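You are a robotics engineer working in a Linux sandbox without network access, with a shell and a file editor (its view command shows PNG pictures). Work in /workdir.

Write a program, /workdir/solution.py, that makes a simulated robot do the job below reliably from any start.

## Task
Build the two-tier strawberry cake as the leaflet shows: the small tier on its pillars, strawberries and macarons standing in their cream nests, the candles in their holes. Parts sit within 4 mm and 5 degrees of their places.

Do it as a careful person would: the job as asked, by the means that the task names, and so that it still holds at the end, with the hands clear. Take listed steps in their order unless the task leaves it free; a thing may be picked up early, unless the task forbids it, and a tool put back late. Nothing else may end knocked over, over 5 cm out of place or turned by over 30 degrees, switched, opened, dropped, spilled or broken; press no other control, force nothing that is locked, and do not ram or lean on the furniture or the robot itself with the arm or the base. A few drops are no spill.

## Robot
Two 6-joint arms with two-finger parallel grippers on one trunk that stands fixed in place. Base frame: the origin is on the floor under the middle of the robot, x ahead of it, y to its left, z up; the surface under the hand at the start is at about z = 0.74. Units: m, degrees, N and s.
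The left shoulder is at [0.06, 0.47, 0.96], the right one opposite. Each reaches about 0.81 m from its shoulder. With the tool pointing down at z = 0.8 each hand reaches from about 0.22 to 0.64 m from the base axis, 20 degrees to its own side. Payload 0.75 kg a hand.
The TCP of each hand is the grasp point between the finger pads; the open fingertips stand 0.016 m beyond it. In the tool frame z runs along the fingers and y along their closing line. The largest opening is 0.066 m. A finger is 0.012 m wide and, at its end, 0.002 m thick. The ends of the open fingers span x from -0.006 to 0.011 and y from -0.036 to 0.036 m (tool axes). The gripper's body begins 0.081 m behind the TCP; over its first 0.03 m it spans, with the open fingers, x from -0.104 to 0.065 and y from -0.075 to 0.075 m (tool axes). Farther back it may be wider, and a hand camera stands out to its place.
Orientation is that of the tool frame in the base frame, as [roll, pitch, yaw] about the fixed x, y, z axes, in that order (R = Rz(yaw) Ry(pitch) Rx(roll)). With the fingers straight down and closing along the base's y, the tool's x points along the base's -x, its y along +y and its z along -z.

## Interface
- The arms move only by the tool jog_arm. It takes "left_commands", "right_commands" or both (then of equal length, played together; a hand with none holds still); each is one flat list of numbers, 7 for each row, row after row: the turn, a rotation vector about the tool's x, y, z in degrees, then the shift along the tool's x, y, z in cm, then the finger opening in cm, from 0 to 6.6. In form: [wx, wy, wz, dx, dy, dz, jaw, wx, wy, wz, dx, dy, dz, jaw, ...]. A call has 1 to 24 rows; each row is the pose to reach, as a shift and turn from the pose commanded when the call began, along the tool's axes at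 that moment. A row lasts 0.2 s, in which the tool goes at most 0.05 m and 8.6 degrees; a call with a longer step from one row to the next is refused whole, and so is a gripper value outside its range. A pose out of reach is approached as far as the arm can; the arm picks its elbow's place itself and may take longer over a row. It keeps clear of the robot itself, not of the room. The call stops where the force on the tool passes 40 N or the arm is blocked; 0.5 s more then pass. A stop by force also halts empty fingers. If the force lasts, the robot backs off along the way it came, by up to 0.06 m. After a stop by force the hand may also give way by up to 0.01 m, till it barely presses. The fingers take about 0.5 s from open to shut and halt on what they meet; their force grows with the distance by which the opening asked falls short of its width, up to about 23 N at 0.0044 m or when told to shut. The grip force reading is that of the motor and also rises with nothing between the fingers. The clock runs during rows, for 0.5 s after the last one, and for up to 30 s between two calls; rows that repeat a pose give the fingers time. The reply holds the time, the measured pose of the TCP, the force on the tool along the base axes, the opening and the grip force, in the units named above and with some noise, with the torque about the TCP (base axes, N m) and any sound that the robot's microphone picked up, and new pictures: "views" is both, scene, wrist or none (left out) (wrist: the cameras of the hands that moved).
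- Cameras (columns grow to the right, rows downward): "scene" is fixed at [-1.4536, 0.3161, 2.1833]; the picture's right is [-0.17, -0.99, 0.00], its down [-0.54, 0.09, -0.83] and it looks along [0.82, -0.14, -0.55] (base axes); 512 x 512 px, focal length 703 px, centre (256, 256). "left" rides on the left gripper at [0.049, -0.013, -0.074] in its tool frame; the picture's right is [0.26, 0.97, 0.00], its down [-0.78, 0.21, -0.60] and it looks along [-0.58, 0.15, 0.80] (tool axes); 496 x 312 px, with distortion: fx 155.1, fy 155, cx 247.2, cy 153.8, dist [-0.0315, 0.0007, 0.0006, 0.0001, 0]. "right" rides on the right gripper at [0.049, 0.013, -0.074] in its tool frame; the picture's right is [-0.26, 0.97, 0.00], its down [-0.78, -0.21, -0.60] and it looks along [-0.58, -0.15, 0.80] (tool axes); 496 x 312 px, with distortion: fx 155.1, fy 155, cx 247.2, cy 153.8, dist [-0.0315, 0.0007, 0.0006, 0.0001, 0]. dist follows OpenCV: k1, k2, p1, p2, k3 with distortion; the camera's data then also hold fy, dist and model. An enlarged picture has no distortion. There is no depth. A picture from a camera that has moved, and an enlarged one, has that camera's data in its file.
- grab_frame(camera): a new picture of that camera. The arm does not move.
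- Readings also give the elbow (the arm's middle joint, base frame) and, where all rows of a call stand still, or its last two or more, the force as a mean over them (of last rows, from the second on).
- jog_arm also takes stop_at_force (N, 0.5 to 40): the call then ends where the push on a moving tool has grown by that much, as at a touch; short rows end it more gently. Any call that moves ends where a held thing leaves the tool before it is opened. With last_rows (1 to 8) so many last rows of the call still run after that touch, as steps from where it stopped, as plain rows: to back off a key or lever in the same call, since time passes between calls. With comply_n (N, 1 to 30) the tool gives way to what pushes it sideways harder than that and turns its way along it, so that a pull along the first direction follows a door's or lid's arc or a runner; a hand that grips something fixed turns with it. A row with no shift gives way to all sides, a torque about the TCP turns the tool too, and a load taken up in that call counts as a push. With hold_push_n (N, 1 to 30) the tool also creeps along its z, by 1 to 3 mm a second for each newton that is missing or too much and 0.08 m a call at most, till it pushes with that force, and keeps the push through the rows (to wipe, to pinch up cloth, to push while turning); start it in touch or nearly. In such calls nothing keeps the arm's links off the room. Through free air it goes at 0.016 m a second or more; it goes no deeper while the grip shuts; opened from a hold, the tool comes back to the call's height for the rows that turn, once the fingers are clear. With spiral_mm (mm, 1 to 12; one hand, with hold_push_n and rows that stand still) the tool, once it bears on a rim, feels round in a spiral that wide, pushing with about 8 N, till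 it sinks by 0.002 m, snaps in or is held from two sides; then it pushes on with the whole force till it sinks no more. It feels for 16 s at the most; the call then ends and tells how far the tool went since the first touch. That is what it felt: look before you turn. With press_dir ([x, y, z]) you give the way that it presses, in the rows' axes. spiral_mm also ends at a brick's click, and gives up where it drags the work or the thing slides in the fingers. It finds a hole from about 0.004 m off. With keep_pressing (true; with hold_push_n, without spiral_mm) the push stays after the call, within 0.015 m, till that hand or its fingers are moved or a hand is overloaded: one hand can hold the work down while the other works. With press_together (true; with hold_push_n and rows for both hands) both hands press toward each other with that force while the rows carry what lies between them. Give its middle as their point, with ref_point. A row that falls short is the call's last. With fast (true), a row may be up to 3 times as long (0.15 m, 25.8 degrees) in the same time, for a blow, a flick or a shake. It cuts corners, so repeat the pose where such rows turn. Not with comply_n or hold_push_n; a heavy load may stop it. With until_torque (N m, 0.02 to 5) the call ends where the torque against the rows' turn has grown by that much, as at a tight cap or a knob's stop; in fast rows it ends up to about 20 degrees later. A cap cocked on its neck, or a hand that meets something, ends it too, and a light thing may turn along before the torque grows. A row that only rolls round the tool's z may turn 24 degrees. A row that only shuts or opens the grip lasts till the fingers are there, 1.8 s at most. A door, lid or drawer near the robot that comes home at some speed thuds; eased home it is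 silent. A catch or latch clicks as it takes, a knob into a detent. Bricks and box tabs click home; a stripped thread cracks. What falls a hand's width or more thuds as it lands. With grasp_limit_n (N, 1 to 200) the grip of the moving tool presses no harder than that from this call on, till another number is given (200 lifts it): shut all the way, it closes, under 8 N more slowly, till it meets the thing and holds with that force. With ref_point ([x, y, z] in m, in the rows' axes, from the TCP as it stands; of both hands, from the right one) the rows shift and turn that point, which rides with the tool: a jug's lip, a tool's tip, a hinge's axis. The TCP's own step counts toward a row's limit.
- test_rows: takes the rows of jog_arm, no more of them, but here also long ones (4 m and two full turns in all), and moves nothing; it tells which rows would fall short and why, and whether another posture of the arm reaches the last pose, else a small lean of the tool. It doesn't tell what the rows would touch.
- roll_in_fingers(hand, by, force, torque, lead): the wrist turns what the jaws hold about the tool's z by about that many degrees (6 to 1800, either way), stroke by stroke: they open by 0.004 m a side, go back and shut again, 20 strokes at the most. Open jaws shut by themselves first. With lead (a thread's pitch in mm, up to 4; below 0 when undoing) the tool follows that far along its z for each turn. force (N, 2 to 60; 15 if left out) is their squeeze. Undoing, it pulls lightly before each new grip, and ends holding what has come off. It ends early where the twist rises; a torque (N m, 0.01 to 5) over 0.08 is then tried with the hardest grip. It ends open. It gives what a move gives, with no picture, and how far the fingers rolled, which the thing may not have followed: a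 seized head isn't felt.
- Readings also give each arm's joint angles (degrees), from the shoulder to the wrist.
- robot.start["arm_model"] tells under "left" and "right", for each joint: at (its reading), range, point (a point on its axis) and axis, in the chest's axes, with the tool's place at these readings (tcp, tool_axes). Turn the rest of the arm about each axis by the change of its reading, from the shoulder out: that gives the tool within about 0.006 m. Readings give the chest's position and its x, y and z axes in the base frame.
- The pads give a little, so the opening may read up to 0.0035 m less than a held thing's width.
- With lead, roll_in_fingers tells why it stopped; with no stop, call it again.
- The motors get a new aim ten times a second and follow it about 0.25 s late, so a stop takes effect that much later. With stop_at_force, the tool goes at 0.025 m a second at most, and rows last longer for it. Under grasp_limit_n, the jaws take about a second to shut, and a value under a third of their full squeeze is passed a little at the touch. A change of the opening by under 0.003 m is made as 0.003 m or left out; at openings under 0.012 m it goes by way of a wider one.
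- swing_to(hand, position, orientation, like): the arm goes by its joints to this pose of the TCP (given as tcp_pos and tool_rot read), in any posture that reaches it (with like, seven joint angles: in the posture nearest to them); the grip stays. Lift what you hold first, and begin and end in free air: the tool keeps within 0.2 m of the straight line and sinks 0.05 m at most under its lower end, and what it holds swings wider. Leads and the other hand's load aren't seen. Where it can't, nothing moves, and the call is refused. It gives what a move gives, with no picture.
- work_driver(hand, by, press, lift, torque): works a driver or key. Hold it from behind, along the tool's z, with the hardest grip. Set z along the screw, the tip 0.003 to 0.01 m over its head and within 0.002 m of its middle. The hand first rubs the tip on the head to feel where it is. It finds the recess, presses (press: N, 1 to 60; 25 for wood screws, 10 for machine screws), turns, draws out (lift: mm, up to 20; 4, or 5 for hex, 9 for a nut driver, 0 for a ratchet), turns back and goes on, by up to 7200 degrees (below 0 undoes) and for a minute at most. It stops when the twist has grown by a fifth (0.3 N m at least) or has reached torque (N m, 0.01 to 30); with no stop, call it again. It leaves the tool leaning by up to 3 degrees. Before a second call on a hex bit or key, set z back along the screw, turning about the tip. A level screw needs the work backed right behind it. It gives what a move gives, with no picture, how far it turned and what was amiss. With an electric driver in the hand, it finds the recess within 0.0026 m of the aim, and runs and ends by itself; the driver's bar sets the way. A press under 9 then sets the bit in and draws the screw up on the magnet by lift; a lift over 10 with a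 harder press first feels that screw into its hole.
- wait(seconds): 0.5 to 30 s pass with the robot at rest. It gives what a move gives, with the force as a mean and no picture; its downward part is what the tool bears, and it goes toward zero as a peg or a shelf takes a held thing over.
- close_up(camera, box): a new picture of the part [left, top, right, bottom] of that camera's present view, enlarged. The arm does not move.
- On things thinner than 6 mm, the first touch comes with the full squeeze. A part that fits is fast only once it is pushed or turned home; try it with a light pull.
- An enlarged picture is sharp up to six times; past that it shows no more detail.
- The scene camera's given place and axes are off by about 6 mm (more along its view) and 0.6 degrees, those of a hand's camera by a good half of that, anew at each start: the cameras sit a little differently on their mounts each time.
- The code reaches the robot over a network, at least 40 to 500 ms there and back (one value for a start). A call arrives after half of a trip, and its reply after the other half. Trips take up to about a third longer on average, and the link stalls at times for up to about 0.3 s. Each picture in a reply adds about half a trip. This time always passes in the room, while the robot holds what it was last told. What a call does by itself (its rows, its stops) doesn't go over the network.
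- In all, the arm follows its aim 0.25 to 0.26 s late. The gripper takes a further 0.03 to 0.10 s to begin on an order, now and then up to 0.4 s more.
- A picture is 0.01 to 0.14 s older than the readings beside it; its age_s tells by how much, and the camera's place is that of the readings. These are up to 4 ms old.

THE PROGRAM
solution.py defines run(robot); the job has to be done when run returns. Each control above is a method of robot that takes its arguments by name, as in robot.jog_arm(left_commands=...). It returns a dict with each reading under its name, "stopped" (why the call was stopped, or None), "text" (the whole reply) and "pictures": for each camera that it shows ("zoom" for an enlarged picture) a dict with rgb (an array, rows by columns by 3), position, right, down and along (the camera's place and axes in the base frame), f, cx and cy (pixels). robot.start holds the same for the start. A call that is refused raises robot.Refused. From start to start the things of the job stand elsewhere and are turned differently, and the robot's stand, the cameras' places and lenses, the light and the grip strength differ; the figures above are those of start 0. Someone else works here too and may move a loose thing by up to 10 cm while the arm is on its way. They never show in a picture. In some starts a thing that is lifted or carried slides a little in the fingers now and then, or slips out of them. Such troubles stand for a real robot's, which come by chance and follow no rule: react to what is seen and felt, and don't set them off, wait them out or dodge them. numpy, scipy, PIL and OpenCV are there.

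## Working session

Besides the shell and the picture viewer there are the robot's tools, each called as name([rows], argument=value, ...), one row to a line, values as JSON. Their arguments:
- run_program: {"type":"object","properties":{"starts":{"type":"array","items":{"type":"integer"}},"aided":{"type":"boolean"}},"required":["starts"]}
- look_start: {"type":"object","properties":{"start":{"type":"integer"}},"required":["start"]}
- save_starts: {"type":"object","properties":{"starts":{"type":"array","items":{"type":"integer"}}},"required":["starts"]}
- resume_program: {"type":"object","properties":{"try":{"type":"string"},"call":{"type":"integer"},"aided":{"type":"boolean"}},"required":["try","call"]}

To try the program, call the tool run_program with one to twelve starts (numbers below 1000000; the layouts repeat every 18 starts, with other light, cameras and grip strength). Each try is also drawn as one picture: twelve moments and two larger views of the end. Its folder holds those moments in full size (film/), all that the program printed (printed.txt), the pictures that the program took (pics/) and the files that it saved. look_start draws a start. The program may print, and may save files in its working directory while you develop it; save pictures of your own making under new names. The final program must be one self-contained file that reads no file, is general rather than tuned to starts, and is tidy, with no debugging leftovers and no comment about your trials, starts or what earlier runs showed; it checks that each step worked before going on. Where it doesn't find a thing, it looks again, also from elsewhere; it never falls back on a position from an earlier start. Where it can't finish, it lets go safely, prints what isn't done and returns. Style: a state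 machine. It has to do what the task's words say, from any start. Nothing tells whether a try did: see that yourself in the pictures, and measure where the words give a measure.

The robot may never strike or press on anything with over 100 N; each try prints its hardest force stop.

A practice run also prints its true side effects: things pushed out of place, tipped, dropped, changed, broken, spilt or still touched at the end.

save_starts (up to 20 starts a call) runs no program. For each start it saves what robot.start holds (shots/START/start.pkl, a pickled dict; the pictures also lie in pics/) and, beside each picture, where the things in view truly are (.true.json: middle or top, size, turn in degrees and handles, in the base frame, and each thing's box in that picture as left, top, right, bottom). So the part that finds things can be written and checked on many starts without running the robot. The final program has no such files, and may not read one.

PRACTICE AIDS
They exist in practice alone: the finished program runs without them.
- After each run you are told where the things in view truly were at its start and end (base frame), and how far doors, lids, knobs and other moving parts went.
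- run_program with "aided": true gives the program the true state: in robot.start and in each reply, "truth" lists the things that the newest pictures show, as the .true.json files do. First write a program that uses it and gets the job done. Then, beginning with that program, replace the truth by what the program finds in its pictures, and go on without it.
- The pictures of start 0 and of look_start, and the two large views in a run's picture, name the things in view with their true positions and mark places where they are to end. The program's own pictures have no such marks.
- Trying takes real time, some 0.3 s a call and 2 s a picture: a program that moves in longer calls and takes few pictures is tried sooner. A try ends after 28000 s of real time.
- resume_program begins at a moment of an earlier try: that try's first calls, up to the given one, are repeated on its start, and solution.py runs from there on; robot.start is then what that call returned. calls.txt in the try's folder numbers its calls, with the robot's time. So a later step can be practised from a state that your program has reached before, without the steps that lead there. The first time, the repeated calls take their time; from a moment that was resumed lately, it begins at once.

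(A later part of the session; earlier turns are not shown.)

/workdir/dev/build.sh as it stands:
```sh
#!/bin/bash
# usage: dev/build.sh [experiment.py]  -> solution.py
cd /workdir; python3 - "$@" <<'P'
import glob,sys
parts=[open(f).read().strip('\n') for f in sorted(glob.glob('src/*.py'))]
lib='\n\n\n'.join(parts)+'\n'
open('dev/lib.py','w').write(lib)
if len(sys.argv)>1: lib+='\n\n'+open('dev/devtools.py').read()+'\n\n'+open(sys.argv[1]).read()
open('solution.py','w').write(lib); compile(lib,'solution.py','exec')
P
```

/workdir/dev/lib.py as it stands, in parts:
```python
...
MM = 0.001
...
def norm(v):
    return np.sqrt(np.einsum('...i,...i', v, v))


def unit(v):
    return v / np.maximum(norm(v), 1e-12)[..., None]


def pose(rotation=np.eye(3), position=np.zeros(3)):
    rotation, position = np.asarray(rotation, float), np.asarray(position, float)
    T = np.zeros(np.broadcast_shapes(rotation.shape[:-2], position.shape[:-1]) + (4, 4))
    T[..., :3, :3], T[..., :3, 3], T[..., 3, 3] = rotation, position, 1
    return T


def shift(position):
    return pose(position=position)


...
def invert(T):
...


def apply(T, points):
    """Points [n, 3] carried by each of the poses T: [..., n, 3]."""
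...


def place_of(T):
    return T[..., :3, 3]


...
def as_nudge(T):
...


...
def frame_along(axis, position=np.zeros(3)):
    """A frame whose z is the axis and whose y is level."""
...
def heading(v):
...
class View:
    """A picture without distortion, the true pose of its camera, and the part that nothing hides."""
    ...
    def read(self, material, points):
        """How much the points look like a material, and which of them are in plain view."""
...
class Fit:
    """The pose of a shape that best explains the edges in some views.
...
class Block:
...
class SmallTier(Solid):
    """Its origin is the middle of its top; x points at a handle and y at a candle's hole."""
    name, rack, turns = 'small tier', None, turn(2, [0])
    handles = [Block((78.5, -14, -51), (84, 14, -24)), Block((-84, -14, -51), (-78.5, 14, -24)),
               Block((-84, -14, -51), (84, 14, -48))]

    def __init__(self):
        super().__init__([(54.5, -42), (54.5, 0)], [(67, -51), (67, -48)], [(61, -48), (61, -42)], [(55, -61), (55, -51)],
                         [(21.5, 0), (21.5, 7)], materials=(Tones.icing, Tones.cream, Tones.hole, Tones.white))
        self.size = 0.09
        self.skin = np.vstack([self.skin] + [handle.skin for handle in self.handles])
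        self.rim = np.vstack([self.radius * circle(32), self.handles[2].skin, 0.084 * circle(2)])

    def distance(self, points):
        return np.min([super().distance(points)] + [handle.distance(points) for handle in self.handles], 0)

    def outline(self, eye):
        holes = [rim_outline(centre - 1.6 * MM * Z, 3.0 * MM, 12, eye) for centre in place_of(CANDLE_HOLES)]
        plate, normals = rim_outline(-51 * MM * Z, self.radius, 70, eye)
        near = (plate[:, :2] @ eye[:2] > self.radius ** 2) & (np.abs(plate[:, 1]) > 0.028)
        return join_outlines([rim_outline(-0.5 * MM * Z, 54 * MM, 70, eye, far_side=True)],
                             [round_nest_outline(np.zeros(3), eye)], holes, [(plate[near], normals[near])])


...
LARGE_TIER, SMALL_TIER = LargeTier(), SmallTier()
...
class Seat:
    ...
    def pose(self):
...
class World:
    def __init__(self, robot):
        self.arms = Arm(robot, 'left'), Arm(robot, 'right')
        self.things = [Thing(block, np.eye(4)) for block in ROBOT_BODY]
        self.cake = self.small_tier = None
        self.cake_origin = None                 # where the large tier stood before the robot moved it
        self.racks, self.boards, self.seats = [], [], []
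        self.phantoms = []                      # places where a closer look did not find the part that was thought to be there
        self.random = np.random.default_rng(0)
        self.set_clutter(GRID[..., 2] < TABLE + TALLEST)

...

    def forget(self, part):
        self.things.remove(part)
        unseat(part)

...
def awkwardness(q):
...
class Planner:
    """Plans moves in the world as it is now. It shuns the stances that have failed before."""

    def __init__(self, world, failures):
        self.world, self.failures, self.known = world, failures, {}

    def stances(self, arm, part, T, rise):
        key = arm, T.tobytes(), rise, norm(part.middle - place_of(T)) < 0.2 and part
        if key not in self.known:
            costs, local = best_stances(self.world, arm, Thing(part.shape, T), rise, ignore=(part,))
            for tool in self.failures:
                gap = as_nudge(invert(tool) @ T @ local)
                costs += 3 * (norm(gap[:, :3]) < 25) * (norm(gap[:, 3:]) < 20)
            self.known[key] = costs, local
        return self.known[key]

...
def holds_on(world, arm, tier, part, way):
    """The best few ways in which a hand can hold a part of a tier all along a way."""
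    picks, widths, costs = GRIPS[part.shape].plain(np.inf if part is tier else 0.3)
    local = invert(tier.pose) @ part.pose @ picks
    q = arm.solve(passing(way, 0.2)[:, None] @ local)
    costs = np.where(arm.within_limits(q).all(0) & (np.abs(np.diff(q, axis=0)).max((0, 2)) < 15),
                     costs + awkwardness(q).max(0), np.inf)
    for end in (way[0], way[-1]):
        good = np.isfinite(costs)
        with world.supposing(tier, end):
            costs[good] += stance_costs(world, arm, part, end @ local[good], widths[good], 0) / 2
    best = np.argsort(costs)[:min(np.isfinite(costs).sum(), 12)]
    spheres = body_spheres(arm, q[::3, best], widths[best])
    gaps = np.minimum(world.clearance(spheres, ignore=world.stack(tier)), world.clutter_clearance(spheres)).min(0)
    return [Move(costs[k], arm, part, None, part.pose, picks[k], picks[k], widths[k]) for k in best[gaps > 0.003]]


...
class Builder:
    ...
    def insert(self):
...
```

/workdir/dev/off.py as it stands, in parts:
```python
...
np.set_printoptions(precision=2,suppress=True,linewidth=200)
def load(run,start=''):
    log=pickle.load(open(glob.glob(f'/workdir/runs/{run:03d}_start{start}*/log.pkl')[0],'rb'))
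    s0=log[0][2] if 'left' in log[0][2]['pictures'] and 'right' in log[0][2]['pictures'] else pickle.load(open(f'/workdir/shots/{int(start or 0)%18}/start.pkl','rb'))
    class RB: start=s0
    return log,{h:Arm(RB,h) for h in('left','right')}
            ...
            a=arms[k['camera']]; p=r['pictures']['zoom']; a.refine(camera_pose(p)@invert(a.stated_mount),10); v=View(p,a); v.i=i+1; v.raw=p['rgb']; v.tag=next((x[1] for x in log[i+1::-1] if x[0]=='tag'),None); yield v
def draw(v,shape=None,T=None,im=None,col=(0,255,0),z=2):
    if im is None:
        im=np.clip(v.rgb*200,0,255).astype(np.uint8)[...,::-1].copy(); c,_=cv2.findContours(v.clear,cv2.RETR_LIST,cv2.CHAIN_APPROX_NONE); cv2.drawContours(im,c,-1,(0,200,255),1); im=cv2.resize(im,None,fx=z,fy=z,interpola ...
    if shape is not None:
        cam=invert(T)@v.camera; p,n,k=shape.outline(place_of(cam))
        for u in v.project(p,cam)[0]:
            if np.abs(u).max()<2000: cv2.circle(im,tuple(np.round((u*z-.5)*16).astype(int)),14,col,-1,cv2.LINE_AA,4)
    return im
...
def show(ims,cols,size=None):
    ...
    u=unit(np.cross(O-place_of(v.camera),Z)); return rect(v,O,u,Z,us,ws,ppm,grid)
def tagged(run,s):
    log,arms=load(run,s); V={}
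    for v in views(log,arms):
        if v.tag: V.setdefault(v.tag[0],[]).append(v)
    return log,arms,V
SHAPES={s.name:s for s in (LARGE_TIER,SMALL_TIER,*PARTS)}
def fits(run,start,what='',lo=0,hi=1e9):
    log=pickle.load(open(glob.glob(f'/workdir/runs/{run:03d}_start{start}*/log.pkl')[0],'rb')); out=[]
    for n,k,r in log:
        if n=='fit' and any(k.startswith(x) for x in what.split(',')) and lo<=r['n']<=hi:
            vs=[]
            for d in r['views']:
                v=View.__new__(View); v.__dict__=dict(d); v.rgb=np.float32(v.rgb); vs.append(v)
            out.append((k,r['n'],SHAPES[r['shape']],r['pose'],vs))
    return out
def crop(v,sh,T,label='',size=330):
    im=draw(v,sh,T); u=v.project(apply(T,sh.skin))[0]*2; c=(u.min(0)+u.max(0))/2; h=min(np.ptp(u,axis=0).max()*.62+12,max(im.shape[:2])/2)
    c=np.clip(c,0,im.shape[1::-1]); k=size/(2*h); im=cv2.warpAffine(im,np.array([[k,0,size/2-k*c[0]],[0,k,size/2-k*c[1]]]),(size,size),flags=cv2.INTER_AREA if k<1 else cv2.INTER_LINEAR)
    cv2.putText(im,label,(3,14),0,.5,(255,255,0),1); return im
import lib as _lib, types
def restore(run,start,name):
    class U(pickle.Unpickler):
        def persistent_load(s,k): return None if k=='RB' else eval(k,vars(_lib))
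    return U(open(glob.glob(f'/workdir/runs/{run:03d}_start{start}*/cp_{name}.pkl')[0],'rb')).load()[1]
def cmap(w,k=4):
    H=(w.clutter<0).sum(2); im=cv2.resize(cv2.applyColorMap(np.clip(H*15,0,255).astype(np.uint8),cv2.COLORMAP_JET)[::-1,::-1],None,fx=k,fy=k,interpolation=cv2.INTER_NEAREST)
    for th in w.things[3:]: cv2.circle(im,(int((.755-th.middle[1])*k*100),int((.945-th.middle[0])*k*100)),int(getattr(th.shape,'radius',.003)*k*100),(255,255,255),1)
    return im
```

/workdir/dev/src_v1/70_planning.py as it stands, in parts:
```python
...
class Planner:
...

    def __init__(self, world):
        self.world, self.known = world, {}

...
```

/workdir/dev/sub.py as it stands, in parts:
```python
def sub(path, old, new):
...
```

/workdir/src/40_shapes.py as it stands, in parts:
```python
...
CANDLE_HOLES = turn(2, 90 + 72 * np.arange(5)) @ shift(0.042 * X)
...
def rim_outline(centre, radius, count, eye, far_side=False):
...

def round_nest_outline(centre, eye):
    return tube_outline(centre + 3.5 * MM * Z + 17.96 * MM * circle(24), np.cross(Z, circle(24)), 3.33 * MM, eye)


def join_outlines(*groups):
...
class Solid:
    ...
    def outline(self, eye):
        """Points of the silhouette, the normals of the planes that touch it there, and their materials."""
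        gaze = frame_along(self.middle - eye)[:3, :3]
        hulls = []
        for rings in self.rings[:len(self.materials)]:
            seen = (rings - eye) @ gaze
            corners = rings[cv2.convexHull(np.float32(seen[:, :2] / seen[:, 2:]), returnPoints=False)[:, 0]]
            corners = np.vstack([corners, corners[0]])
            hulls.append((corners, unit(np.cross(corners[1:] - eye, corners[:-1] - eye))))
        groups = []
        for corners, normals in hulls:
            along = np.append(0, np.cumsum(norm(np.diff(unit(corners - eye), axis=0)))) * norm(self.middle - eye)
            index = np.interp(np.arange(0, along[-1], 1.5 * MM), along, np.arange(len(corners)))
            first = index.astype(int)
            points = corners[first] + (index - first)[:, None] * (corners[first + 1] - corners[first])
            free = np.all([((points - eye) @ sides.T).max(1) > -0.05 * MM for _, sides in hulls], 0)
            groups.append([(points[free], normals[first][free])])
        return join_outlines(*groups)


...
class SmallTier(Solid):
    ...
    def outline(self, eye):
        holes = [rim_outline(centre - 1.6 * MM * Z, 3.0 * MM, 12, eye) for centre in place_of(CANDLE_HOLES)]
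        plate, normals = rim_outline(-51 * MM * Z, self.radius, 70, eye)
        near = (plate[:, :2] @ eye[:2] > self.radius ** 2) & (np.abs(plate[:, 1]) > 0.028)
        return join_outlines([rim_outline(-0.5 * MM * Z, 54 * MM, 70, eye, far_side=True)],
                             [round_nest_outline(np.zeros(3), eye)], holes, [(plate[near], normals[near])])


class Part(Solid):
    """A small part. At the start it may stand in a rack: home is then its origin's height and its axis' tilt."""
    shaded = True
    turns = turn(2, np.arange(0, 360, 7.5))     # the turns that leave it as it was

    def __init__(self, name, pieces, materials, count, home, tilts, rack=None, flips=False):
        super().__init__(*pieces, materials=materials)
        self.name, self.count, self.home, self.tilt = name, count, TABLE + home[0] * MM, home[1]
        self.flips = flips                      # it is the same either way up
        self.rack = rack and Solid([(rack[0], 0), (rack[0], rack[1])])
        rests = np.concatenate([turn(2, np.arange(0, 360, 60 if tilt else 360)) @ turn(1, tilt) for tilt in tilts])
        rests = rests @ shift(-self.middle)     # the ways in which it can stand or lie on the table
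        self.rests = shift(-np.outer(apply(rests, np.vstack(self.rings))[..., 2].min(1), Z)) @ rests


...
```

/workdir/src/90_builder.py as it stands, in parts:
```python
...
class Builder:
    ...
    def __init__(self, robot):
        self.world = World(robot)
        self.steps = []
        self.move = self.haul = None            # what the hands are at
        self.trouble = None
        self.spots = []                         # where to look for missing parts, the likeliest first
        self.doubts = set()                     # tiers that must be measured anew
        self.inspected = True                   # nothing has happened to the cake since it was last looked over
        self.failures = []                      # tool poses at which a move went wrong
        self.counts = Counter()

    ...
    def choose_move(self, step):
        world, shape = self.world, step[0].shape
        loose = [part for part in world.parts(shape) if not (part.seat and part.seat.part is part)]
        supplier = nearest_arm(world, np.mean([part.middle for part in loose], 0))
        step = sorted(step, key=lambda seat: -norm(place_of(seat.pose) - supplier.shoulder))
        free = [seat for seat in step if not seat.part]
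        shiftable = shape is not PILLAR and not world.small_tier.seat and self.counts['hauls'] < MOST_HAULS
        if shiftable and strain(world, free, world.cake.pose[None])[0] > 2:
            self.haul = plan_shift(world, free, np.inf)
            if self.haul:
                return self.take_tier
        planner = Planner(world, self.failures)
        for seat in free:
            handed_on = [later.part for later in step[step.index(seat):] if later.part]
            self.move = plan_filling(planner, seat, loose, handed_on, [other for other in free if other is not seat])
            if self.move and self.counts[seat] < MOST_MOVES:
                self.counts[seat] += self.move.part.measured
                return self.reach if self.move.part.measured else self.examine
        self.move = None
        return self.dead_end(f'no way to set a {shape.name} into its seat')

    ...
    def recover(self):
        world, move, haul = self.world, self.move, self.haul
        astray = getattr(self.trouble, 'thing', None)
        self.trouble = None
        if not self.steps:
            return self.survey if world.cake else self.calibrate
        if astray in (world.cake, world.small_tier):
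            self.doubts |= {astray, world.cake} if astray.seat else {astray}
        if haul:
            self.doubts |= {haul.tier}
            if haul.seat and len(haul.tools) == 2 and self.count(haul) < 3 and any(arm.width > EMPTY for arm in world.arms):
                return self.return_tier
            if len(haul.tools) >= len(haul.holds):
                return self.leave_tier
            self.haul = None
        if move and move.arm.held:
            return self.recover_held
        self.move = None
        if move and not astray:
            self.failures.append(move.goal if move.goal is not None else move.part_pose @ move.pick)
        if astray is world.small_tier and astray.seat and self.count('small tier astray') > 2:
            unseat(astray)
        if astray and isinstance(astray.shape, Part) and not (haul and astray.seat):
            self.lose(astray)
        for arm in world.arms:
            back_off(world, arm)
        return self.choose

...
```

```bash
cd /workdir && python3 - <<'P'
s=open('dev/off.py').read()
a=s.index('def load('); b=s.index('def draw(')
s=s[:a]+'''def stream(run,start=''):
    f=open(glob.glob(f'/workdir/runs/{run:03d}_start{start}*/log.pkl')[0],'rb')
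    while True:
        try: yield pickle.load(f)
        except Exception: return
def unpack(d):
    v=View.__new__(View); v.__dict__=dict(d); v.rgb=np.float32(cv2.imdecode(d['rgb'],1))/150; v.clear=cv2.imdecode(d['clear'],0); return v
'''+s[b:]
a=s.index('def tagged('); b=s.index('SHAPES=')
s=s[:a]+s[b:]
a=s.index('def fits('); b=s.index('def crop(')
s=s[:a]+'''def fits(run,start,what='',lo=0,hi=1e9):
    return [(e[2],e[1],SHAPES[e[3]],e[4],[unpack(d) for d in e[6]],e[5]) for e in stream(run,start) if e[0]=='fit' and any(e[2].startswith(x) for x in what.split(',')) and lo<=e[1]<=hi]
def viewsets(run,start,lo=0,hi=1e9):
    return [(e[1],[unpack(d) for d in e[2]]) for e in stream(run,start) if e[0]=='views' and lo<=e[1]<=hi]
def calls(run,start,lo=0,hi=1e9):
    return [e[1:] for e in stream(run,start) if e[0]=='call' and lo<=e[1]<=hi]
'''+s[b:]
a=s.index('def restore('); b=s.index('def cmap(')
s=s[:a]+'''def restore(run,start,name):
    import gzip
    class U(pickle.Unpickler):
        def persistent_load(s,k): return None if k=='RB' else eval(k,vars(_lib))
    return U(gzip.open(glob.glob(f'/workdir/runs/{run:03d}_start{start}*/cp_{name}.pkl')[0],'rb')).load()[1]
'''+s[b:]
open('dev/off.py','w').write(s)
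P
cat > dev/f.py <<'P'
# usage: f.py run start what lo hi [max] [full]
from off import *
run,start,what,lo,hi=int(sys.argv[1]),sys.argv[2],sys.argv[3],int(sys.argv[4]),int(sys.argv[5]); mx=int(sys.argv[6]) if len(sys.argv)>6 else 8
ims=[]
for k,n,sh,T,vs,g in fits(run,start,what,lo,hi):
    for v in vs: ims.append(draw(v,sh,T,z=1.4) if len(sys.argv)>7 else crop(v,sh,T,f'{n} {k}'))
show(ims[:mx],2 if len(sys.argv)>7 else 4)
P
dev/build.sh; awk '/\[62[3-9]\]|\[63[0-9]\]|\[64[0-9]\]/' runs/039_start0/dbg.txt | head -30; cd dev; timeout 100 python3 f.py 39 0 near 623 660 4 full
```

```text
 [623] anchor right sup 0.86 [92] [79] [ 0.7 -1.2 -0.2 -0.4 -0.2 -0. ]
 [623] seat again sup 0.87 [48 49 49] [43 43 41] [ 0.3  0.8  0.8  1.1 -3.2 -5.1]
 [623] seat sup 0.91 [45 46 47 19] [44 38 45 16] [-0.6 -0.3 -0.6  1.2 -3.7 -5.9]
 [623] seat sup 0.91 [48 48 48 33] [46 47 35 33] [ 0.2 -0.1  0.8  0.2 -2.9  1. ]
 [623] seat sup 0.86 [48 47 48 42] [30 46 43 40] [ 0.6  0.3  0.5  3.  -2.1  3.2]
 [623] seat sup 0.86 [48 49 58 34] [39 46 53 25] [ 0.1 -1.2  0.7 -2.1 -1.9 -1.9]
 [623] seat sup 0.80 [58 58 52 45] [46 44 40 41] [ 1.3  0.8  0.7  2.9  1.2 -1.1]
 [623] seat sup 0.90 [39 48 36 49] [31 43 36 44] [ 0.2  0.6  0.5  3.3  2.3 -1.8]
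 [623] seat sup 0.87 [58 50 49 57] [48 50 39 49] [-0.9  1.7  1.2  0.   0.5 -0.6]
 [623] seat sup 0.85 [ 2 31 70 32] [ 0 20 67 28] [-0.1  0.2  0.   0.9 -0.3  0.2]
 [623] seat sup 0.87 [69 56 72 53] [57 49 61 51] [-0.2 -0.  -0.   0.1 -0.1  0.9]
 [623] seat sup 0.91 [64 37 70 56] [55 35 63 54] [ 0.6  2.2  0.7  1.9 -0.5 -0.4]
 [623] seat sup 0.83 [40 72 53 34] [26 71 36 33] [-0.5  0.6  0.1  0.5  0.9 -0.2]
>choose_haul [623] t1134
HAUL [623] t1134 small tier c4.1 (386,-249,-51°) (386,-249,-51°) (508,31,-95°) (508,31,-95°) seat [('left', 45), ('right', 23)]
 [627] near sup 0.30 [151] [45] [ 3.6 -2.3 -2.5  1.1 -0.  -2. ]
 [628] near sup 0.35 [153] [53] [ 3.3 -2.2 -2.3  1.1  0.4 -1. ]
TROUBLE [628] take_tier the small tier is not where it was ['take_tier', 'take_tier', 'come_near']
>recover [628] t1146
>locate [628] t1146
 [634] small sup 0.94 [170 164] [157 157] [-1.1  0.7  0.6 -0.1 -0.3  0.4]
>choose_haul [634] t1160
HAUL [634] t1160 small tier c4.6 (384,-248,-51°) (384,-248,-51°) (508,31,-95°) (508,31,-95°) seat [('left', 45), ('right', 22)]
 [638] near sup 0.34 [155] [52] [ 4.7 -3.  -2.2  1.4  0.4 -0.5]
 [639] near sup 0.30 [156] [47] [ 4.7 -2.9 -2.1  1.3  0.4  0.1]
TROUBLE [639] take_tier the small tier is not where it was ['take_tier', 'take_tier', 'come_near']
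>recover [639] t1171
>locate [639] t1171
 [645] small sup 0.94 [172 166] [165 154] [ 0.1  0.2  0.5  0.  -0.2 -0. ]
>choose_haul [645] t1185
```

View /workdir/dev/m.png

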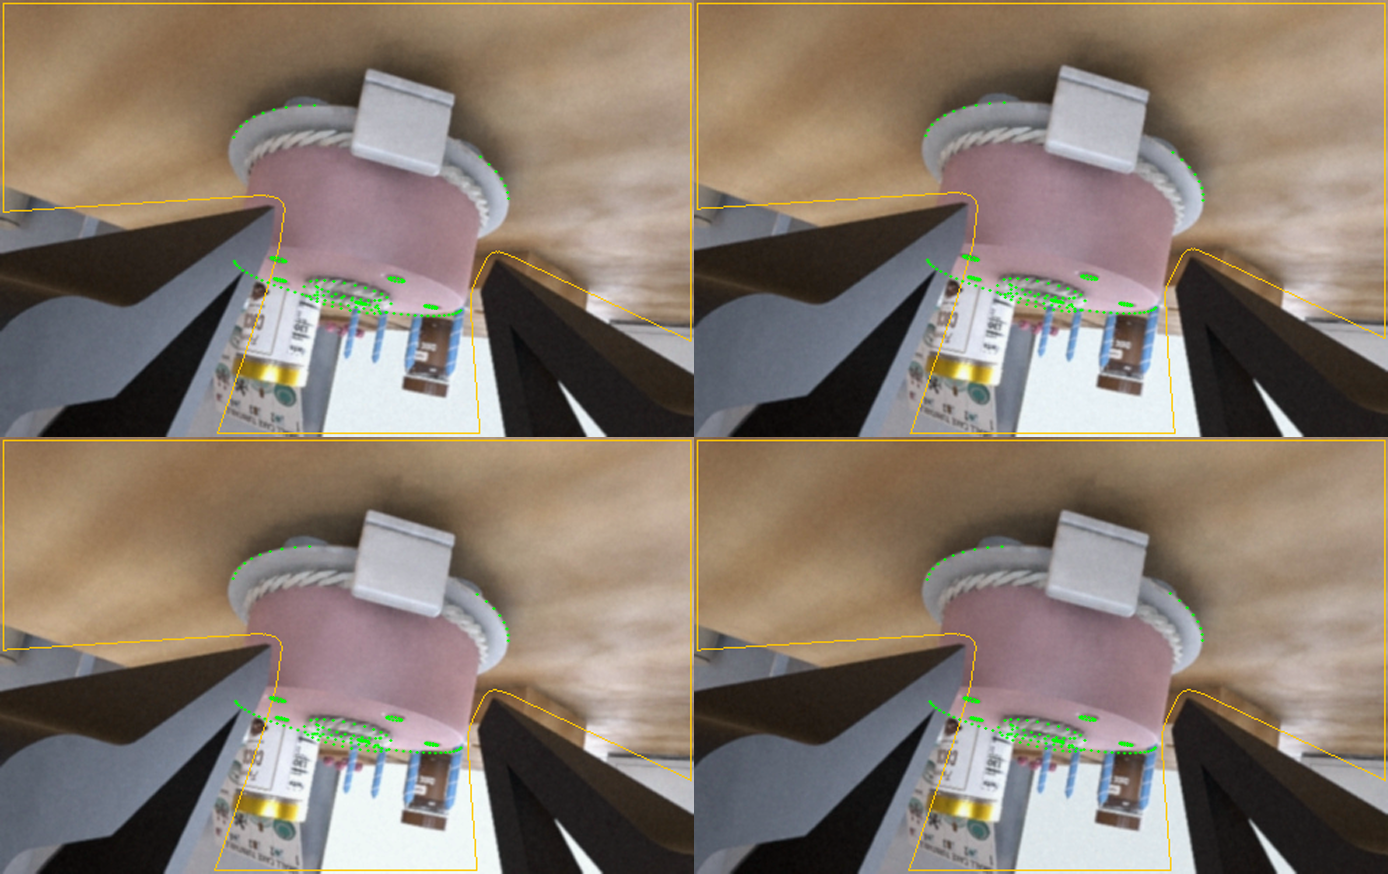

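```bash
cd /workdir && cat dev/sub.py && python3 - <<'P'
import sys; sys.path.insert(0,'dev')
from sub import sub
sub('40','''def round_nest_outline(centre, eye):''','''def hull_outline(body, eye):
    """Points 1.5 mm apart along the silhouette of a convex body, and the normals of the planes that touch it there."""
    middle = body.mean(0)
    seen = (body - eye) @ frame_along(middle - eye)[:3, :3]
    corners = body[cv2.convexHull(np.float32(seen[:, :2] / seen[:, 2:]), returnPoints=False)[:, 0]]
    corners = np.vstack([corners, corners[0]])
    along = np.append(0, np.cumsum(norm(np.diff(unit(corners - eye), axis=0)))) * norm(middle - eye)
    index = np.interp(np.arange(0, along[-1], 1.5 * MM), along, np.arange(len(corners)))
    first = index.astype(int)
    points = corners[first] + (index - first)[:, None] * (corners[first + 1] - corners[first])
    return points, unit(np.cross(corners[first + 1] - eye, corners[first] - eye))


def round_nest_outline(centre, eye):''')
s=open('src/40_shapes.py').read()
a=s.index("        gaze = frame_along(self.middle - eye)"); b=s.index("        return join_outlines(*groups)")
s=s[:a]+'''        hulls, groups = [hull_outline(rings, eye) for rings in self.rings[:len(self.materials)]], []
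        for points, normals in hulls:
            free = np.all([((points - eye) @ sides.T).max(1) > -0.05 * MM for _, sides in hulls], 0)
            groups.append([(points[free], normals[free])])
'''+s[b:]
a=s.index("        holes = [rim_outline(centre - 1.6"); b=s.index("class Part(Solid)")
s=s[:a]+'''        plate, normals = rim_outline(-51 * MM * Z, self.radius, 70, eye)
        near = (plate[:, :2] @ eye[:2] > self.radius ** 2) & (np.abs(plate[:, 1]) > 0.028)
        icing, white = [rim_outline(-0.5 * MM * Z, 54 * MM, 70, eye, far_side=True)], [(plate[near], normals[near])]
        if unit(eye)[2] > 0.4:
            holes = [rim_outline(centre - 1.6 * MM * Z, 3.0 * MM, 12, eye) for centre in place_of(CANDLE_HOLES)]
            return join_outlines(icing, [round_nest_outline(np.zeros(3), eye)], holes, white)
        points, normals = hull_outline(self.rings[0], eye)
        flank = np.abs(points[:, 2] + 0.02) < 0.017
        white += [hull_outline(handle.skin, eye) for handle in self.handles[:2] if handle.middle @ eye > 0.01]
        return join_outlines(icing + [(points[flank], normals[flank])], [], [], white)


'''+s[b:]
open('src/40_shapes.py','w').write(s)
P
dev/build.sh; cd dev; cat > t20.py <<'P'
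from off import *
ims=[]
for k,n,sh,T,vs,g in fits(39,'0','near',623,1000)[::3]:
    f=Fit(sh,g,vs,(2,2,1,.7,.7,1.5),reach=5); fr=shift(apply(g,[sh.middle])[0])
    print(n,'%.2f'%f.support,f.shown,as_nudge(invert(fr)@f.pose@invert(g)@fr),place_of(f.pose)*1000,heading(f.pose[:3,0]))
    ims.append(draw(vs[0],sh,f.pose,z=2.6))
show(ims[:1],1)
print([ (t['name'],t['centre'],t['yaw']) for n,nm,k,r in calls(39,'0',630,640) for t in r.get('truth',[]) if 'small' in t['name']][:1])
P
timeout 100 python3 t20.py
```

```text
def sub(path, old, new):
    import glob
    if '/' not in path: path=glob.glob(f'/workdir/src/{path}*')[0]
    s=open(path).read(); assert s.count(old)==1,(path,old,s.count(old)); open(path,'w').write(s.replace(old,new))
627 0.56 [149.] [ 2.13  0.61 -1.79  0.29 -0.08  1.57] [ 388.3  -249.14  800.1 ] -50.21457691987879
639 0.49 [146.] [ 2.9   0.29 -1.63  0.59  0.05  1.51] [ 387.77 -248.91  800.  ] -49.91566200581178
660 0.53 [147.] [ 2.89 -0.04 -1.09  0.2   0.18  1.4 ] [ 388.07 -249.06  799.92] -50.0526246975505
672 0.53 [149.] [ 2.82  1.09 -1.05  0.29 -0.09  1.52] [ 388.03 -249.04  799.98] -49.973033710136654
693 0.47 [147.] [ 2.9   0.17 -0.88  0.42 -0.28  1.64] [ 387.7  -248.73  800.37] -49.779775740408766
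705 0.59 [147.] [ 2.8  -0.07 -1.05  0.27  0.03  1.28] [ 387.91 -249.02  800.23] -50.1640341934326
727 0.51 [148.] [ 2.83  0.3  -1.48  0.47  0.28  1.43] [ 387.8  -248.84  799.97] -50.01121197270807
[('small cake tier', [0.382, -0.251, 0.774], -52.0)]
```

View /workdir/dev/m.png

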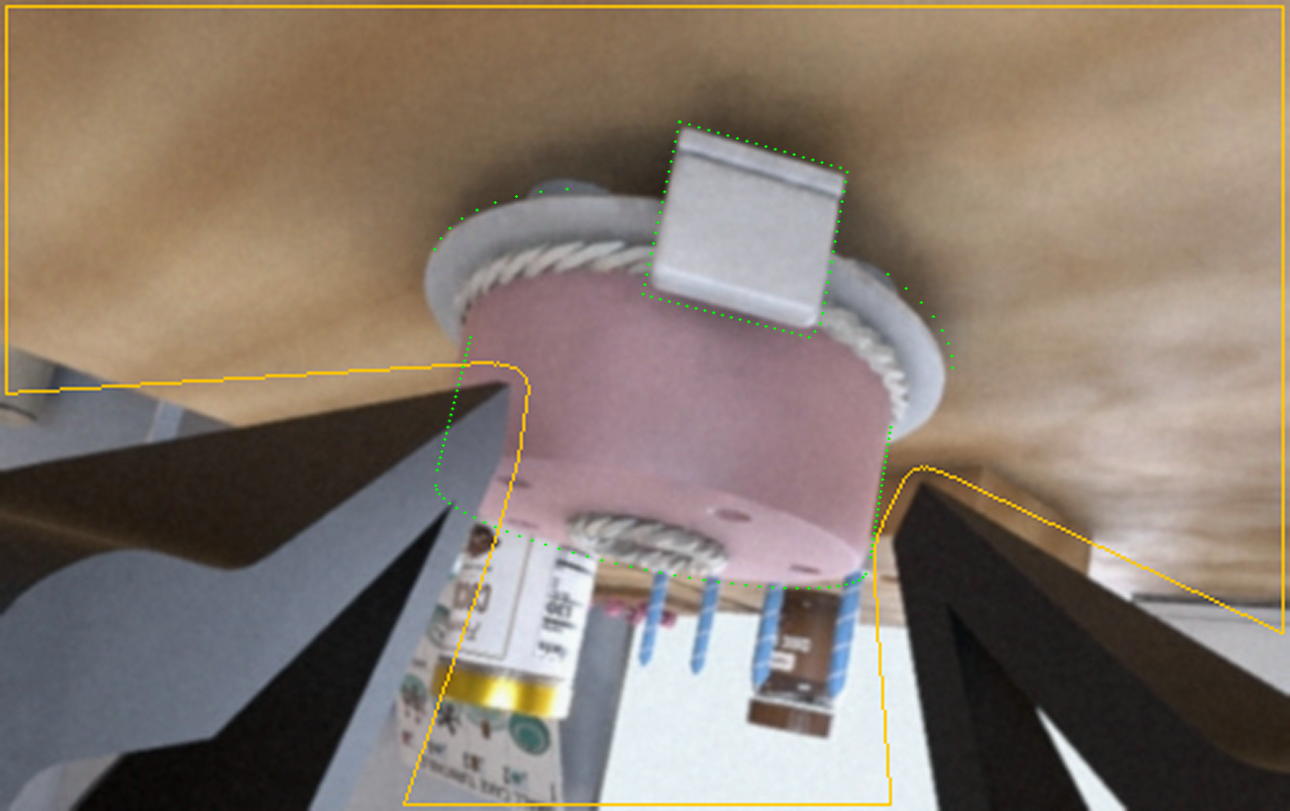

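```bash
cd /workdir/dev; cat > t21.py <<'P'
from off import *
import lib
F=fits(39,'0','near',623,1000)[::3]
from scipy.optimize import minimize
def model(p):
    hw,top,bot,R,pz,rr=p
    def outline(eye):
        plate, normals = rim_outline(-pz * MM * Z, R*MM, 70, eye)
        near = (plate[:, :2] @ eye[:2] > .067 ** 2) & (np.abs(plate[:, 1]) > 0.028)
        icing, white = [rim_outline(-0.5 * MM * Z, 54 * MM, 70, eye, far_side=True)], [(plate[near], normals[near])]
        points, normals = hull_outline(SMALL_TIER.rings[0], eye)
        flank = np.abs(points[:, 2] + 0.02) < 0.017
        s=np.sign(eye[0])
        white += [hull_outline(Block((s*78.5,-hw,-bot),(s*84,hw,-top)).skin, eye)]
        return join_outlines(icing + [(points[flank], normals[flank])], [], [], white)
    return outline
for p in ([14,24,51,67,51,0],[13.7,25,50.5,67,50,0],[13.7,25,50.5,66,50,0],[13.5,25.5,50.5,66,50,0],[13.5,25,50.5,66.5,50,0],[13.5,25,50.5,66,51,0],[13.5,25,50.5,65,51,0]):
    SMALL_TIER.outline=model(p); out=[]
    for k,n,sh,T,vs,g in F:
        f=Fit(sh,g,vs,(2,2,1,.7,.7,1.5),reach=5); out.append([f.support,*place_of(f.pose)*1000,heading(f.pose[:3,0])])
    print(p,np.mean(out,0))
    if p[3]==66 and p[0]==13.7: im=draw(vs[0],sh,f.pose,z=2.6)
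show([im],1)
P
timeout 200 python3 t21.py
```

```text
[14, 24, 51, 67, 51, 0] [   0.52  387.94 -248.96  800.08  -50.02]
[13.7, 25, 50.5, 67, 50, 0] [   0.63  387.6  -249.14  800.22  -50.37]
[13.7, 25, 50.5, 66, 50, 0] [   0.68  386.25 -248.68  800.65  -50.63]
[13.5, 25.5, 50.5, 66, 50, 0] [   0.7   386.42 -248.89  800.63  -50.68]
[13.5, 25, 50.5, 66.5, 50, 0] [   0.68  386.9  -249.06  800.47  -50.62]
[13.5, 25, 50.5, 66, 51, 0] [   0.66  386.91 -248.81  800.6   -50.67]
[13.5, 25, 50.5, 65, 51, 0] [   0.7   385.79 -248.21  800.86  -50.64]
```

View /workdir/dev/m.png

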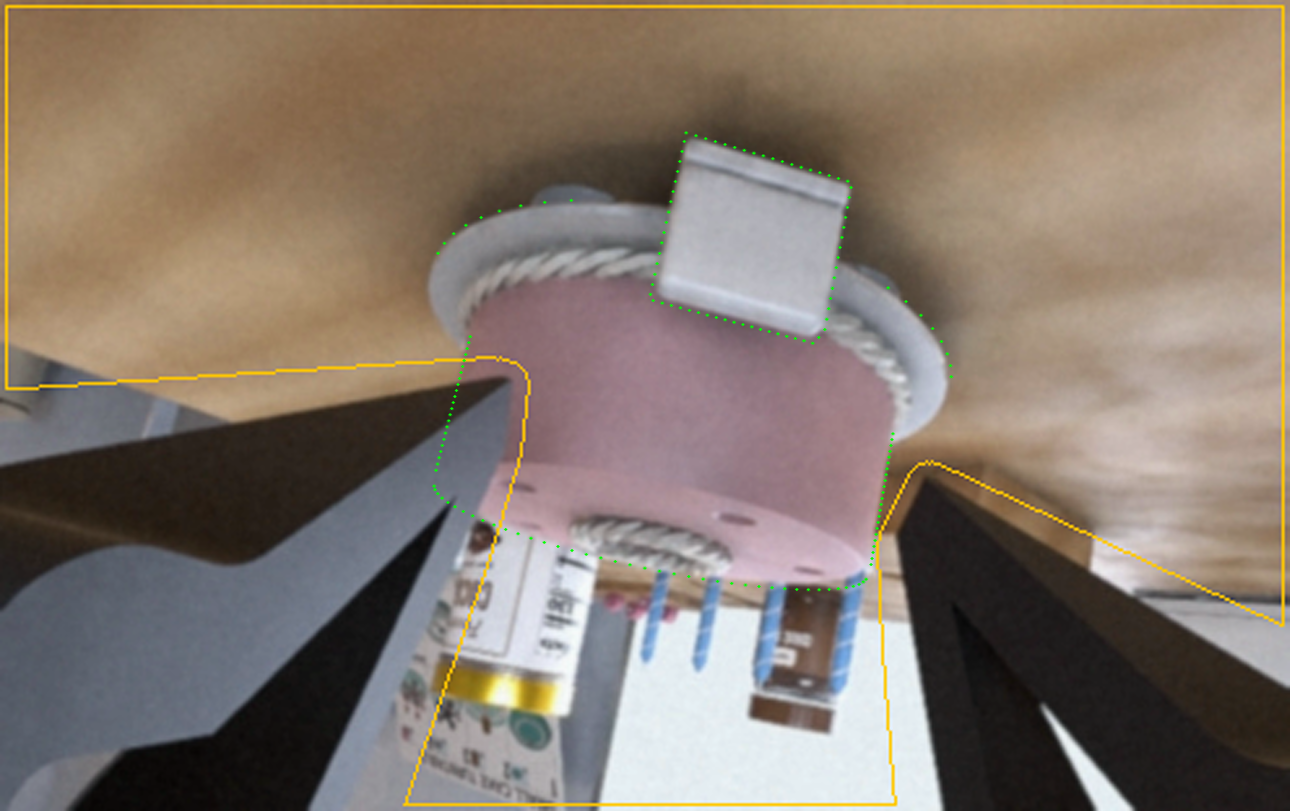

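```bash
cd /workdir && python3 - <<'P'
import sys; sys.path.insert(0,'dev')
from sub import sub
sub('40','rim_outline(-51 * MM * Z, self.radius, 70, eye)','rim_outline(-50 * MM * Z, 66 * MM, 70, eye)')
sub('40','''    handles = [Block((78.5, -14, -51), (84, 14, -24)), Block((-84, -14, -51), (-78.5, 14, -24)),
''','''    handles = [Block((78.5, -13.6, -50.5), (84, 13.6, -25)), Block((-84, -13.6, -50.5), (-78.5, 13.6, -25)),
''')
# failures live in the world, so that hauls shun them too
sub('55','''        self.random = np''','''        self.failures = []                      # tool poses at which something went wrong
        self.random = np''')
sub('55','''    def forget(self, part):''','''    def bad_luck(self, tools):
        """How often something went wrong at about each of these tool poses."""
        gaps = [as_nudge(invert(tool) @ tools) for tool in self.failures]
        return sum((norm(gap[:, :3]) < 25) & (norm(gap[:, 3:]) < 20) for gap in gaps)

    def forget(self, part):''')
sub('70','''    def __init__(self, world, failures):
        self.world, self.failures, self.known = world, failures, {}''','''    def __init__(self, world):
        self.world, self.known = world, {}''')
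sub('70','''            for tool in self.failures:
                gap = as_nudge(invert(tool) @ T @ local)
                costs += 3 * (norm(gap[:, :3]) < 25) * (norm(gap[:, 3:]) < 20)
            self.known[key] = costs, local''','''            self.known[key] = costs + 3 * self.world.bad_luck(T @ local), local''')
sub('85','''                     costs + awkwardness(q).max(0), np.inf)''','''                     costs + awkwardness(q).max(0) + 2 * world.bad_luck(way[0] @ local), np.inf)''')
sub('90','''        self.failures = []                      # tool poses at which a move went wrong
''','')
s=open('src/90_builder.py').read().replace('Planner(world, self.failures)','Planner(world)').replace('self.failures','world.failures'); open('src/90_builder.py','w').write(s)
sub('90','''            self.doubts |= {haul.tier}
''','''            self.doubts |= {haul.tier}
            world.failures += [hold.part_pose @ hold.pick for hold in haul.holds]
''')
P
cat > dev/e5.py <<'P'
def RESUME(rb):
    b=restore('/workdir/runs/039_start0/cp_623.pkl'); b.world.failures=[]
    return b
P
dev/build.sh dev/e5.py; head -3 runs/039_start0/calls.txt; grep -n "1134\.\|1133\." runs/039_start0/calls.txt | cut -c1-100 | head; python3 - <<'P'
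import sys; sys.path.insert(0,'/workdir/dev')
from off import *
for c in calls(39,'0',621,625): print(c[0],c[1],c[3].get('time_s'))
P
```

```text
1 0.8 s swing_to
2 1.7 s swing_to
3 5.5 s jog_arm
621:621 1133.5 s jog_arm
622:622 1133.5 s close_up
623:623 1133.7 s close_up
621 jog_arm 1133.5
622 close_up None
623 close_up None
624 jog_arm 1139.0
625 jog_arm 1144.4
```

resume_program(try="039_start0", call=623, aided=true)

```text
start 0: the program ran to its end; ended at 2019 s after 557 calls; force stops 0; side effects: none; picture: runs/040_start0/film.png
truly, at the start (base frame, m): large cake tier middle [0.545, 0.018, 0.781], turned -92.0 degrees; small cake tier middle [0.382, -0.251, 0.774], turned -52.0 degrees; cake pillar middle [0.578, -0.243, 0.798], turned -82.0 degrees; cake pillar middle [0.585, -0.295, 0.798], turned -82.0 degrees; cake pillar middle [0.593, -0.346, 0.798], turned -82.0 degrees; cake pillar middle [0.6, -0.398, 0.798], turned -82.0 degrees; birthday candle middle [0.525, -0.237, 0.788], turned -82.0 degrees; birthday candle middle [0.531, -0.282, 0.788], turned -82.0 degrees; birthday candle middle [0.538, -0.328, 0.788], turned -82.0 degrees; birthday candle middle [0.544, -0.373, 0.788], turned -82.0 degrees; birthday candle middle [0.55, -0.419, 0.788], turned -82.0 degrees; hulled strawberry middle [0.284, 0.009, 0.759], turned -70.0 degrees; hulled strawberry middle [0.505, 0.239, 0.767], turned 152.0 degrees; hulled strawberry middle [0.692, 0.319, 0.759], turned -104.0 degrees; hulled strawberry middle [0.314, 0.123, 0.759], turned 47.0 degrees; hulled strawberry middle [0.684, 0.242, 0.759], turned 104.0 degrees
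truly, at the end (base frame, m): large cake tier middle [0.505, 0.031, 0.781], turned -96.0 degrees; small cake tier middle [0.489, 0.027, 0.9], turned -96.0 degrees; cake pillar middle [0.539, 0.058, 0.818], turned 7.0 degrees; cake pillar middle [0.478, 0.065, 0.818], turned -31.0 degrees; cake pillar middle [0.531, -0.003, 0.818], turned -35.0 degrees; cake pillar middle [0.471, 0.004, 0.818], turned -38.0 degrees; birthday candle middle [0.524, -0.237, 0.788], turned -82.0 degrees; birthday candle middle [0.531, -0.282, 0.788], turned -82.0 degrees; birthday candle middle [0.537, -0.328, 0.788], turned -82.0 degrees; birthday candle middle [0.544, -0.373, 0.788], turned -82.0 degrees; birthday candle middle [0.55, -0.419, 0.788], turned -82.0 degrees; hulled strawberry middle [0.44, -0.022, 0.835], turned -151.0 degrees; hulled strawberry middle [0.453, 0.097, 0.835], turned 133.0 degrees; hulled strawberry middle [0.692, 0.319, 0.759], turned -104.0 degrees; hulled strawberry middle [0.559, -0.035, 0.835], turned 23.0 degrees; hulled strawberry middle [0.571, 0.083, 0.835], turned 83.0 degrees
locate: the small tier is not where it was
locate: the small tier is not where it was
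locate: the small tier is not where it was
locate: the small tier is nowhere to be seen
locate: the small tier is nowhere to be seen
locate: the small tier is nowhere to be seen
locate: the small tier is nowhere to be seen
locate: the small tier is nowhere to be seen
locate: the small tier is nowhere to be seen
locate: the small tier is nowhere to be seen
locate: the small tier is nowhere to be seen
locate: the small tier is nowhere to be seen
locate: the small tier is nowhere to be seen
locate: the small tier is nowhere to be seen
locate: the small tier is nowhere to be seen
locate: the small tier is nowhere to be seen
locate: the small tier is nowhere to be seen
locate: the small tier is nowhere to be seen
locate: the small tier is nowhere to be seen
locate: the small tier is nowhere to be seen
locate: the small tier is nowhere to be seen
locate: the small tier is nowhere to be seen
locate: the small tier is nowhere to be seen
locate: the small tier is nowhere to be seen
locate: the small tier is nowhere to be seen
locate: the small tier is nowhere to be seen
locate: the small tier is nowhere to be seen
locate: the small tier is nowhere to be seen
locate: the small tier is nowhere to be seen
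locate: the small tier is nowhere to be seen
locate: the small tier is nowhere to be seen
locate: the small tier is nowhere to be seen
locate: the small tier is nowhere to be seen
locate: the small tier is nowhere to be seen
locate: the small tier is nowhere to be seen
locate: the small tier is nowhere to be seen
locate: the small tier is nowhere to be seen
locate: the small tier is nowhere to be seen
locate: the small tier is nowhere to be seen
locate: the small tier is nowhere to be seen
locate: the small tier is nowhere to be seen
locate: the small tier is nowhere to be seen
locate: the small tier is nowhere to be seen
locate: the small tier is nowhere to be seen
locate: the small tier is nowhere to be seen
locate: the small tier is nowhere to be seen
Not done: 1 x small tier, 1 x strawberry, 5 x candle
```

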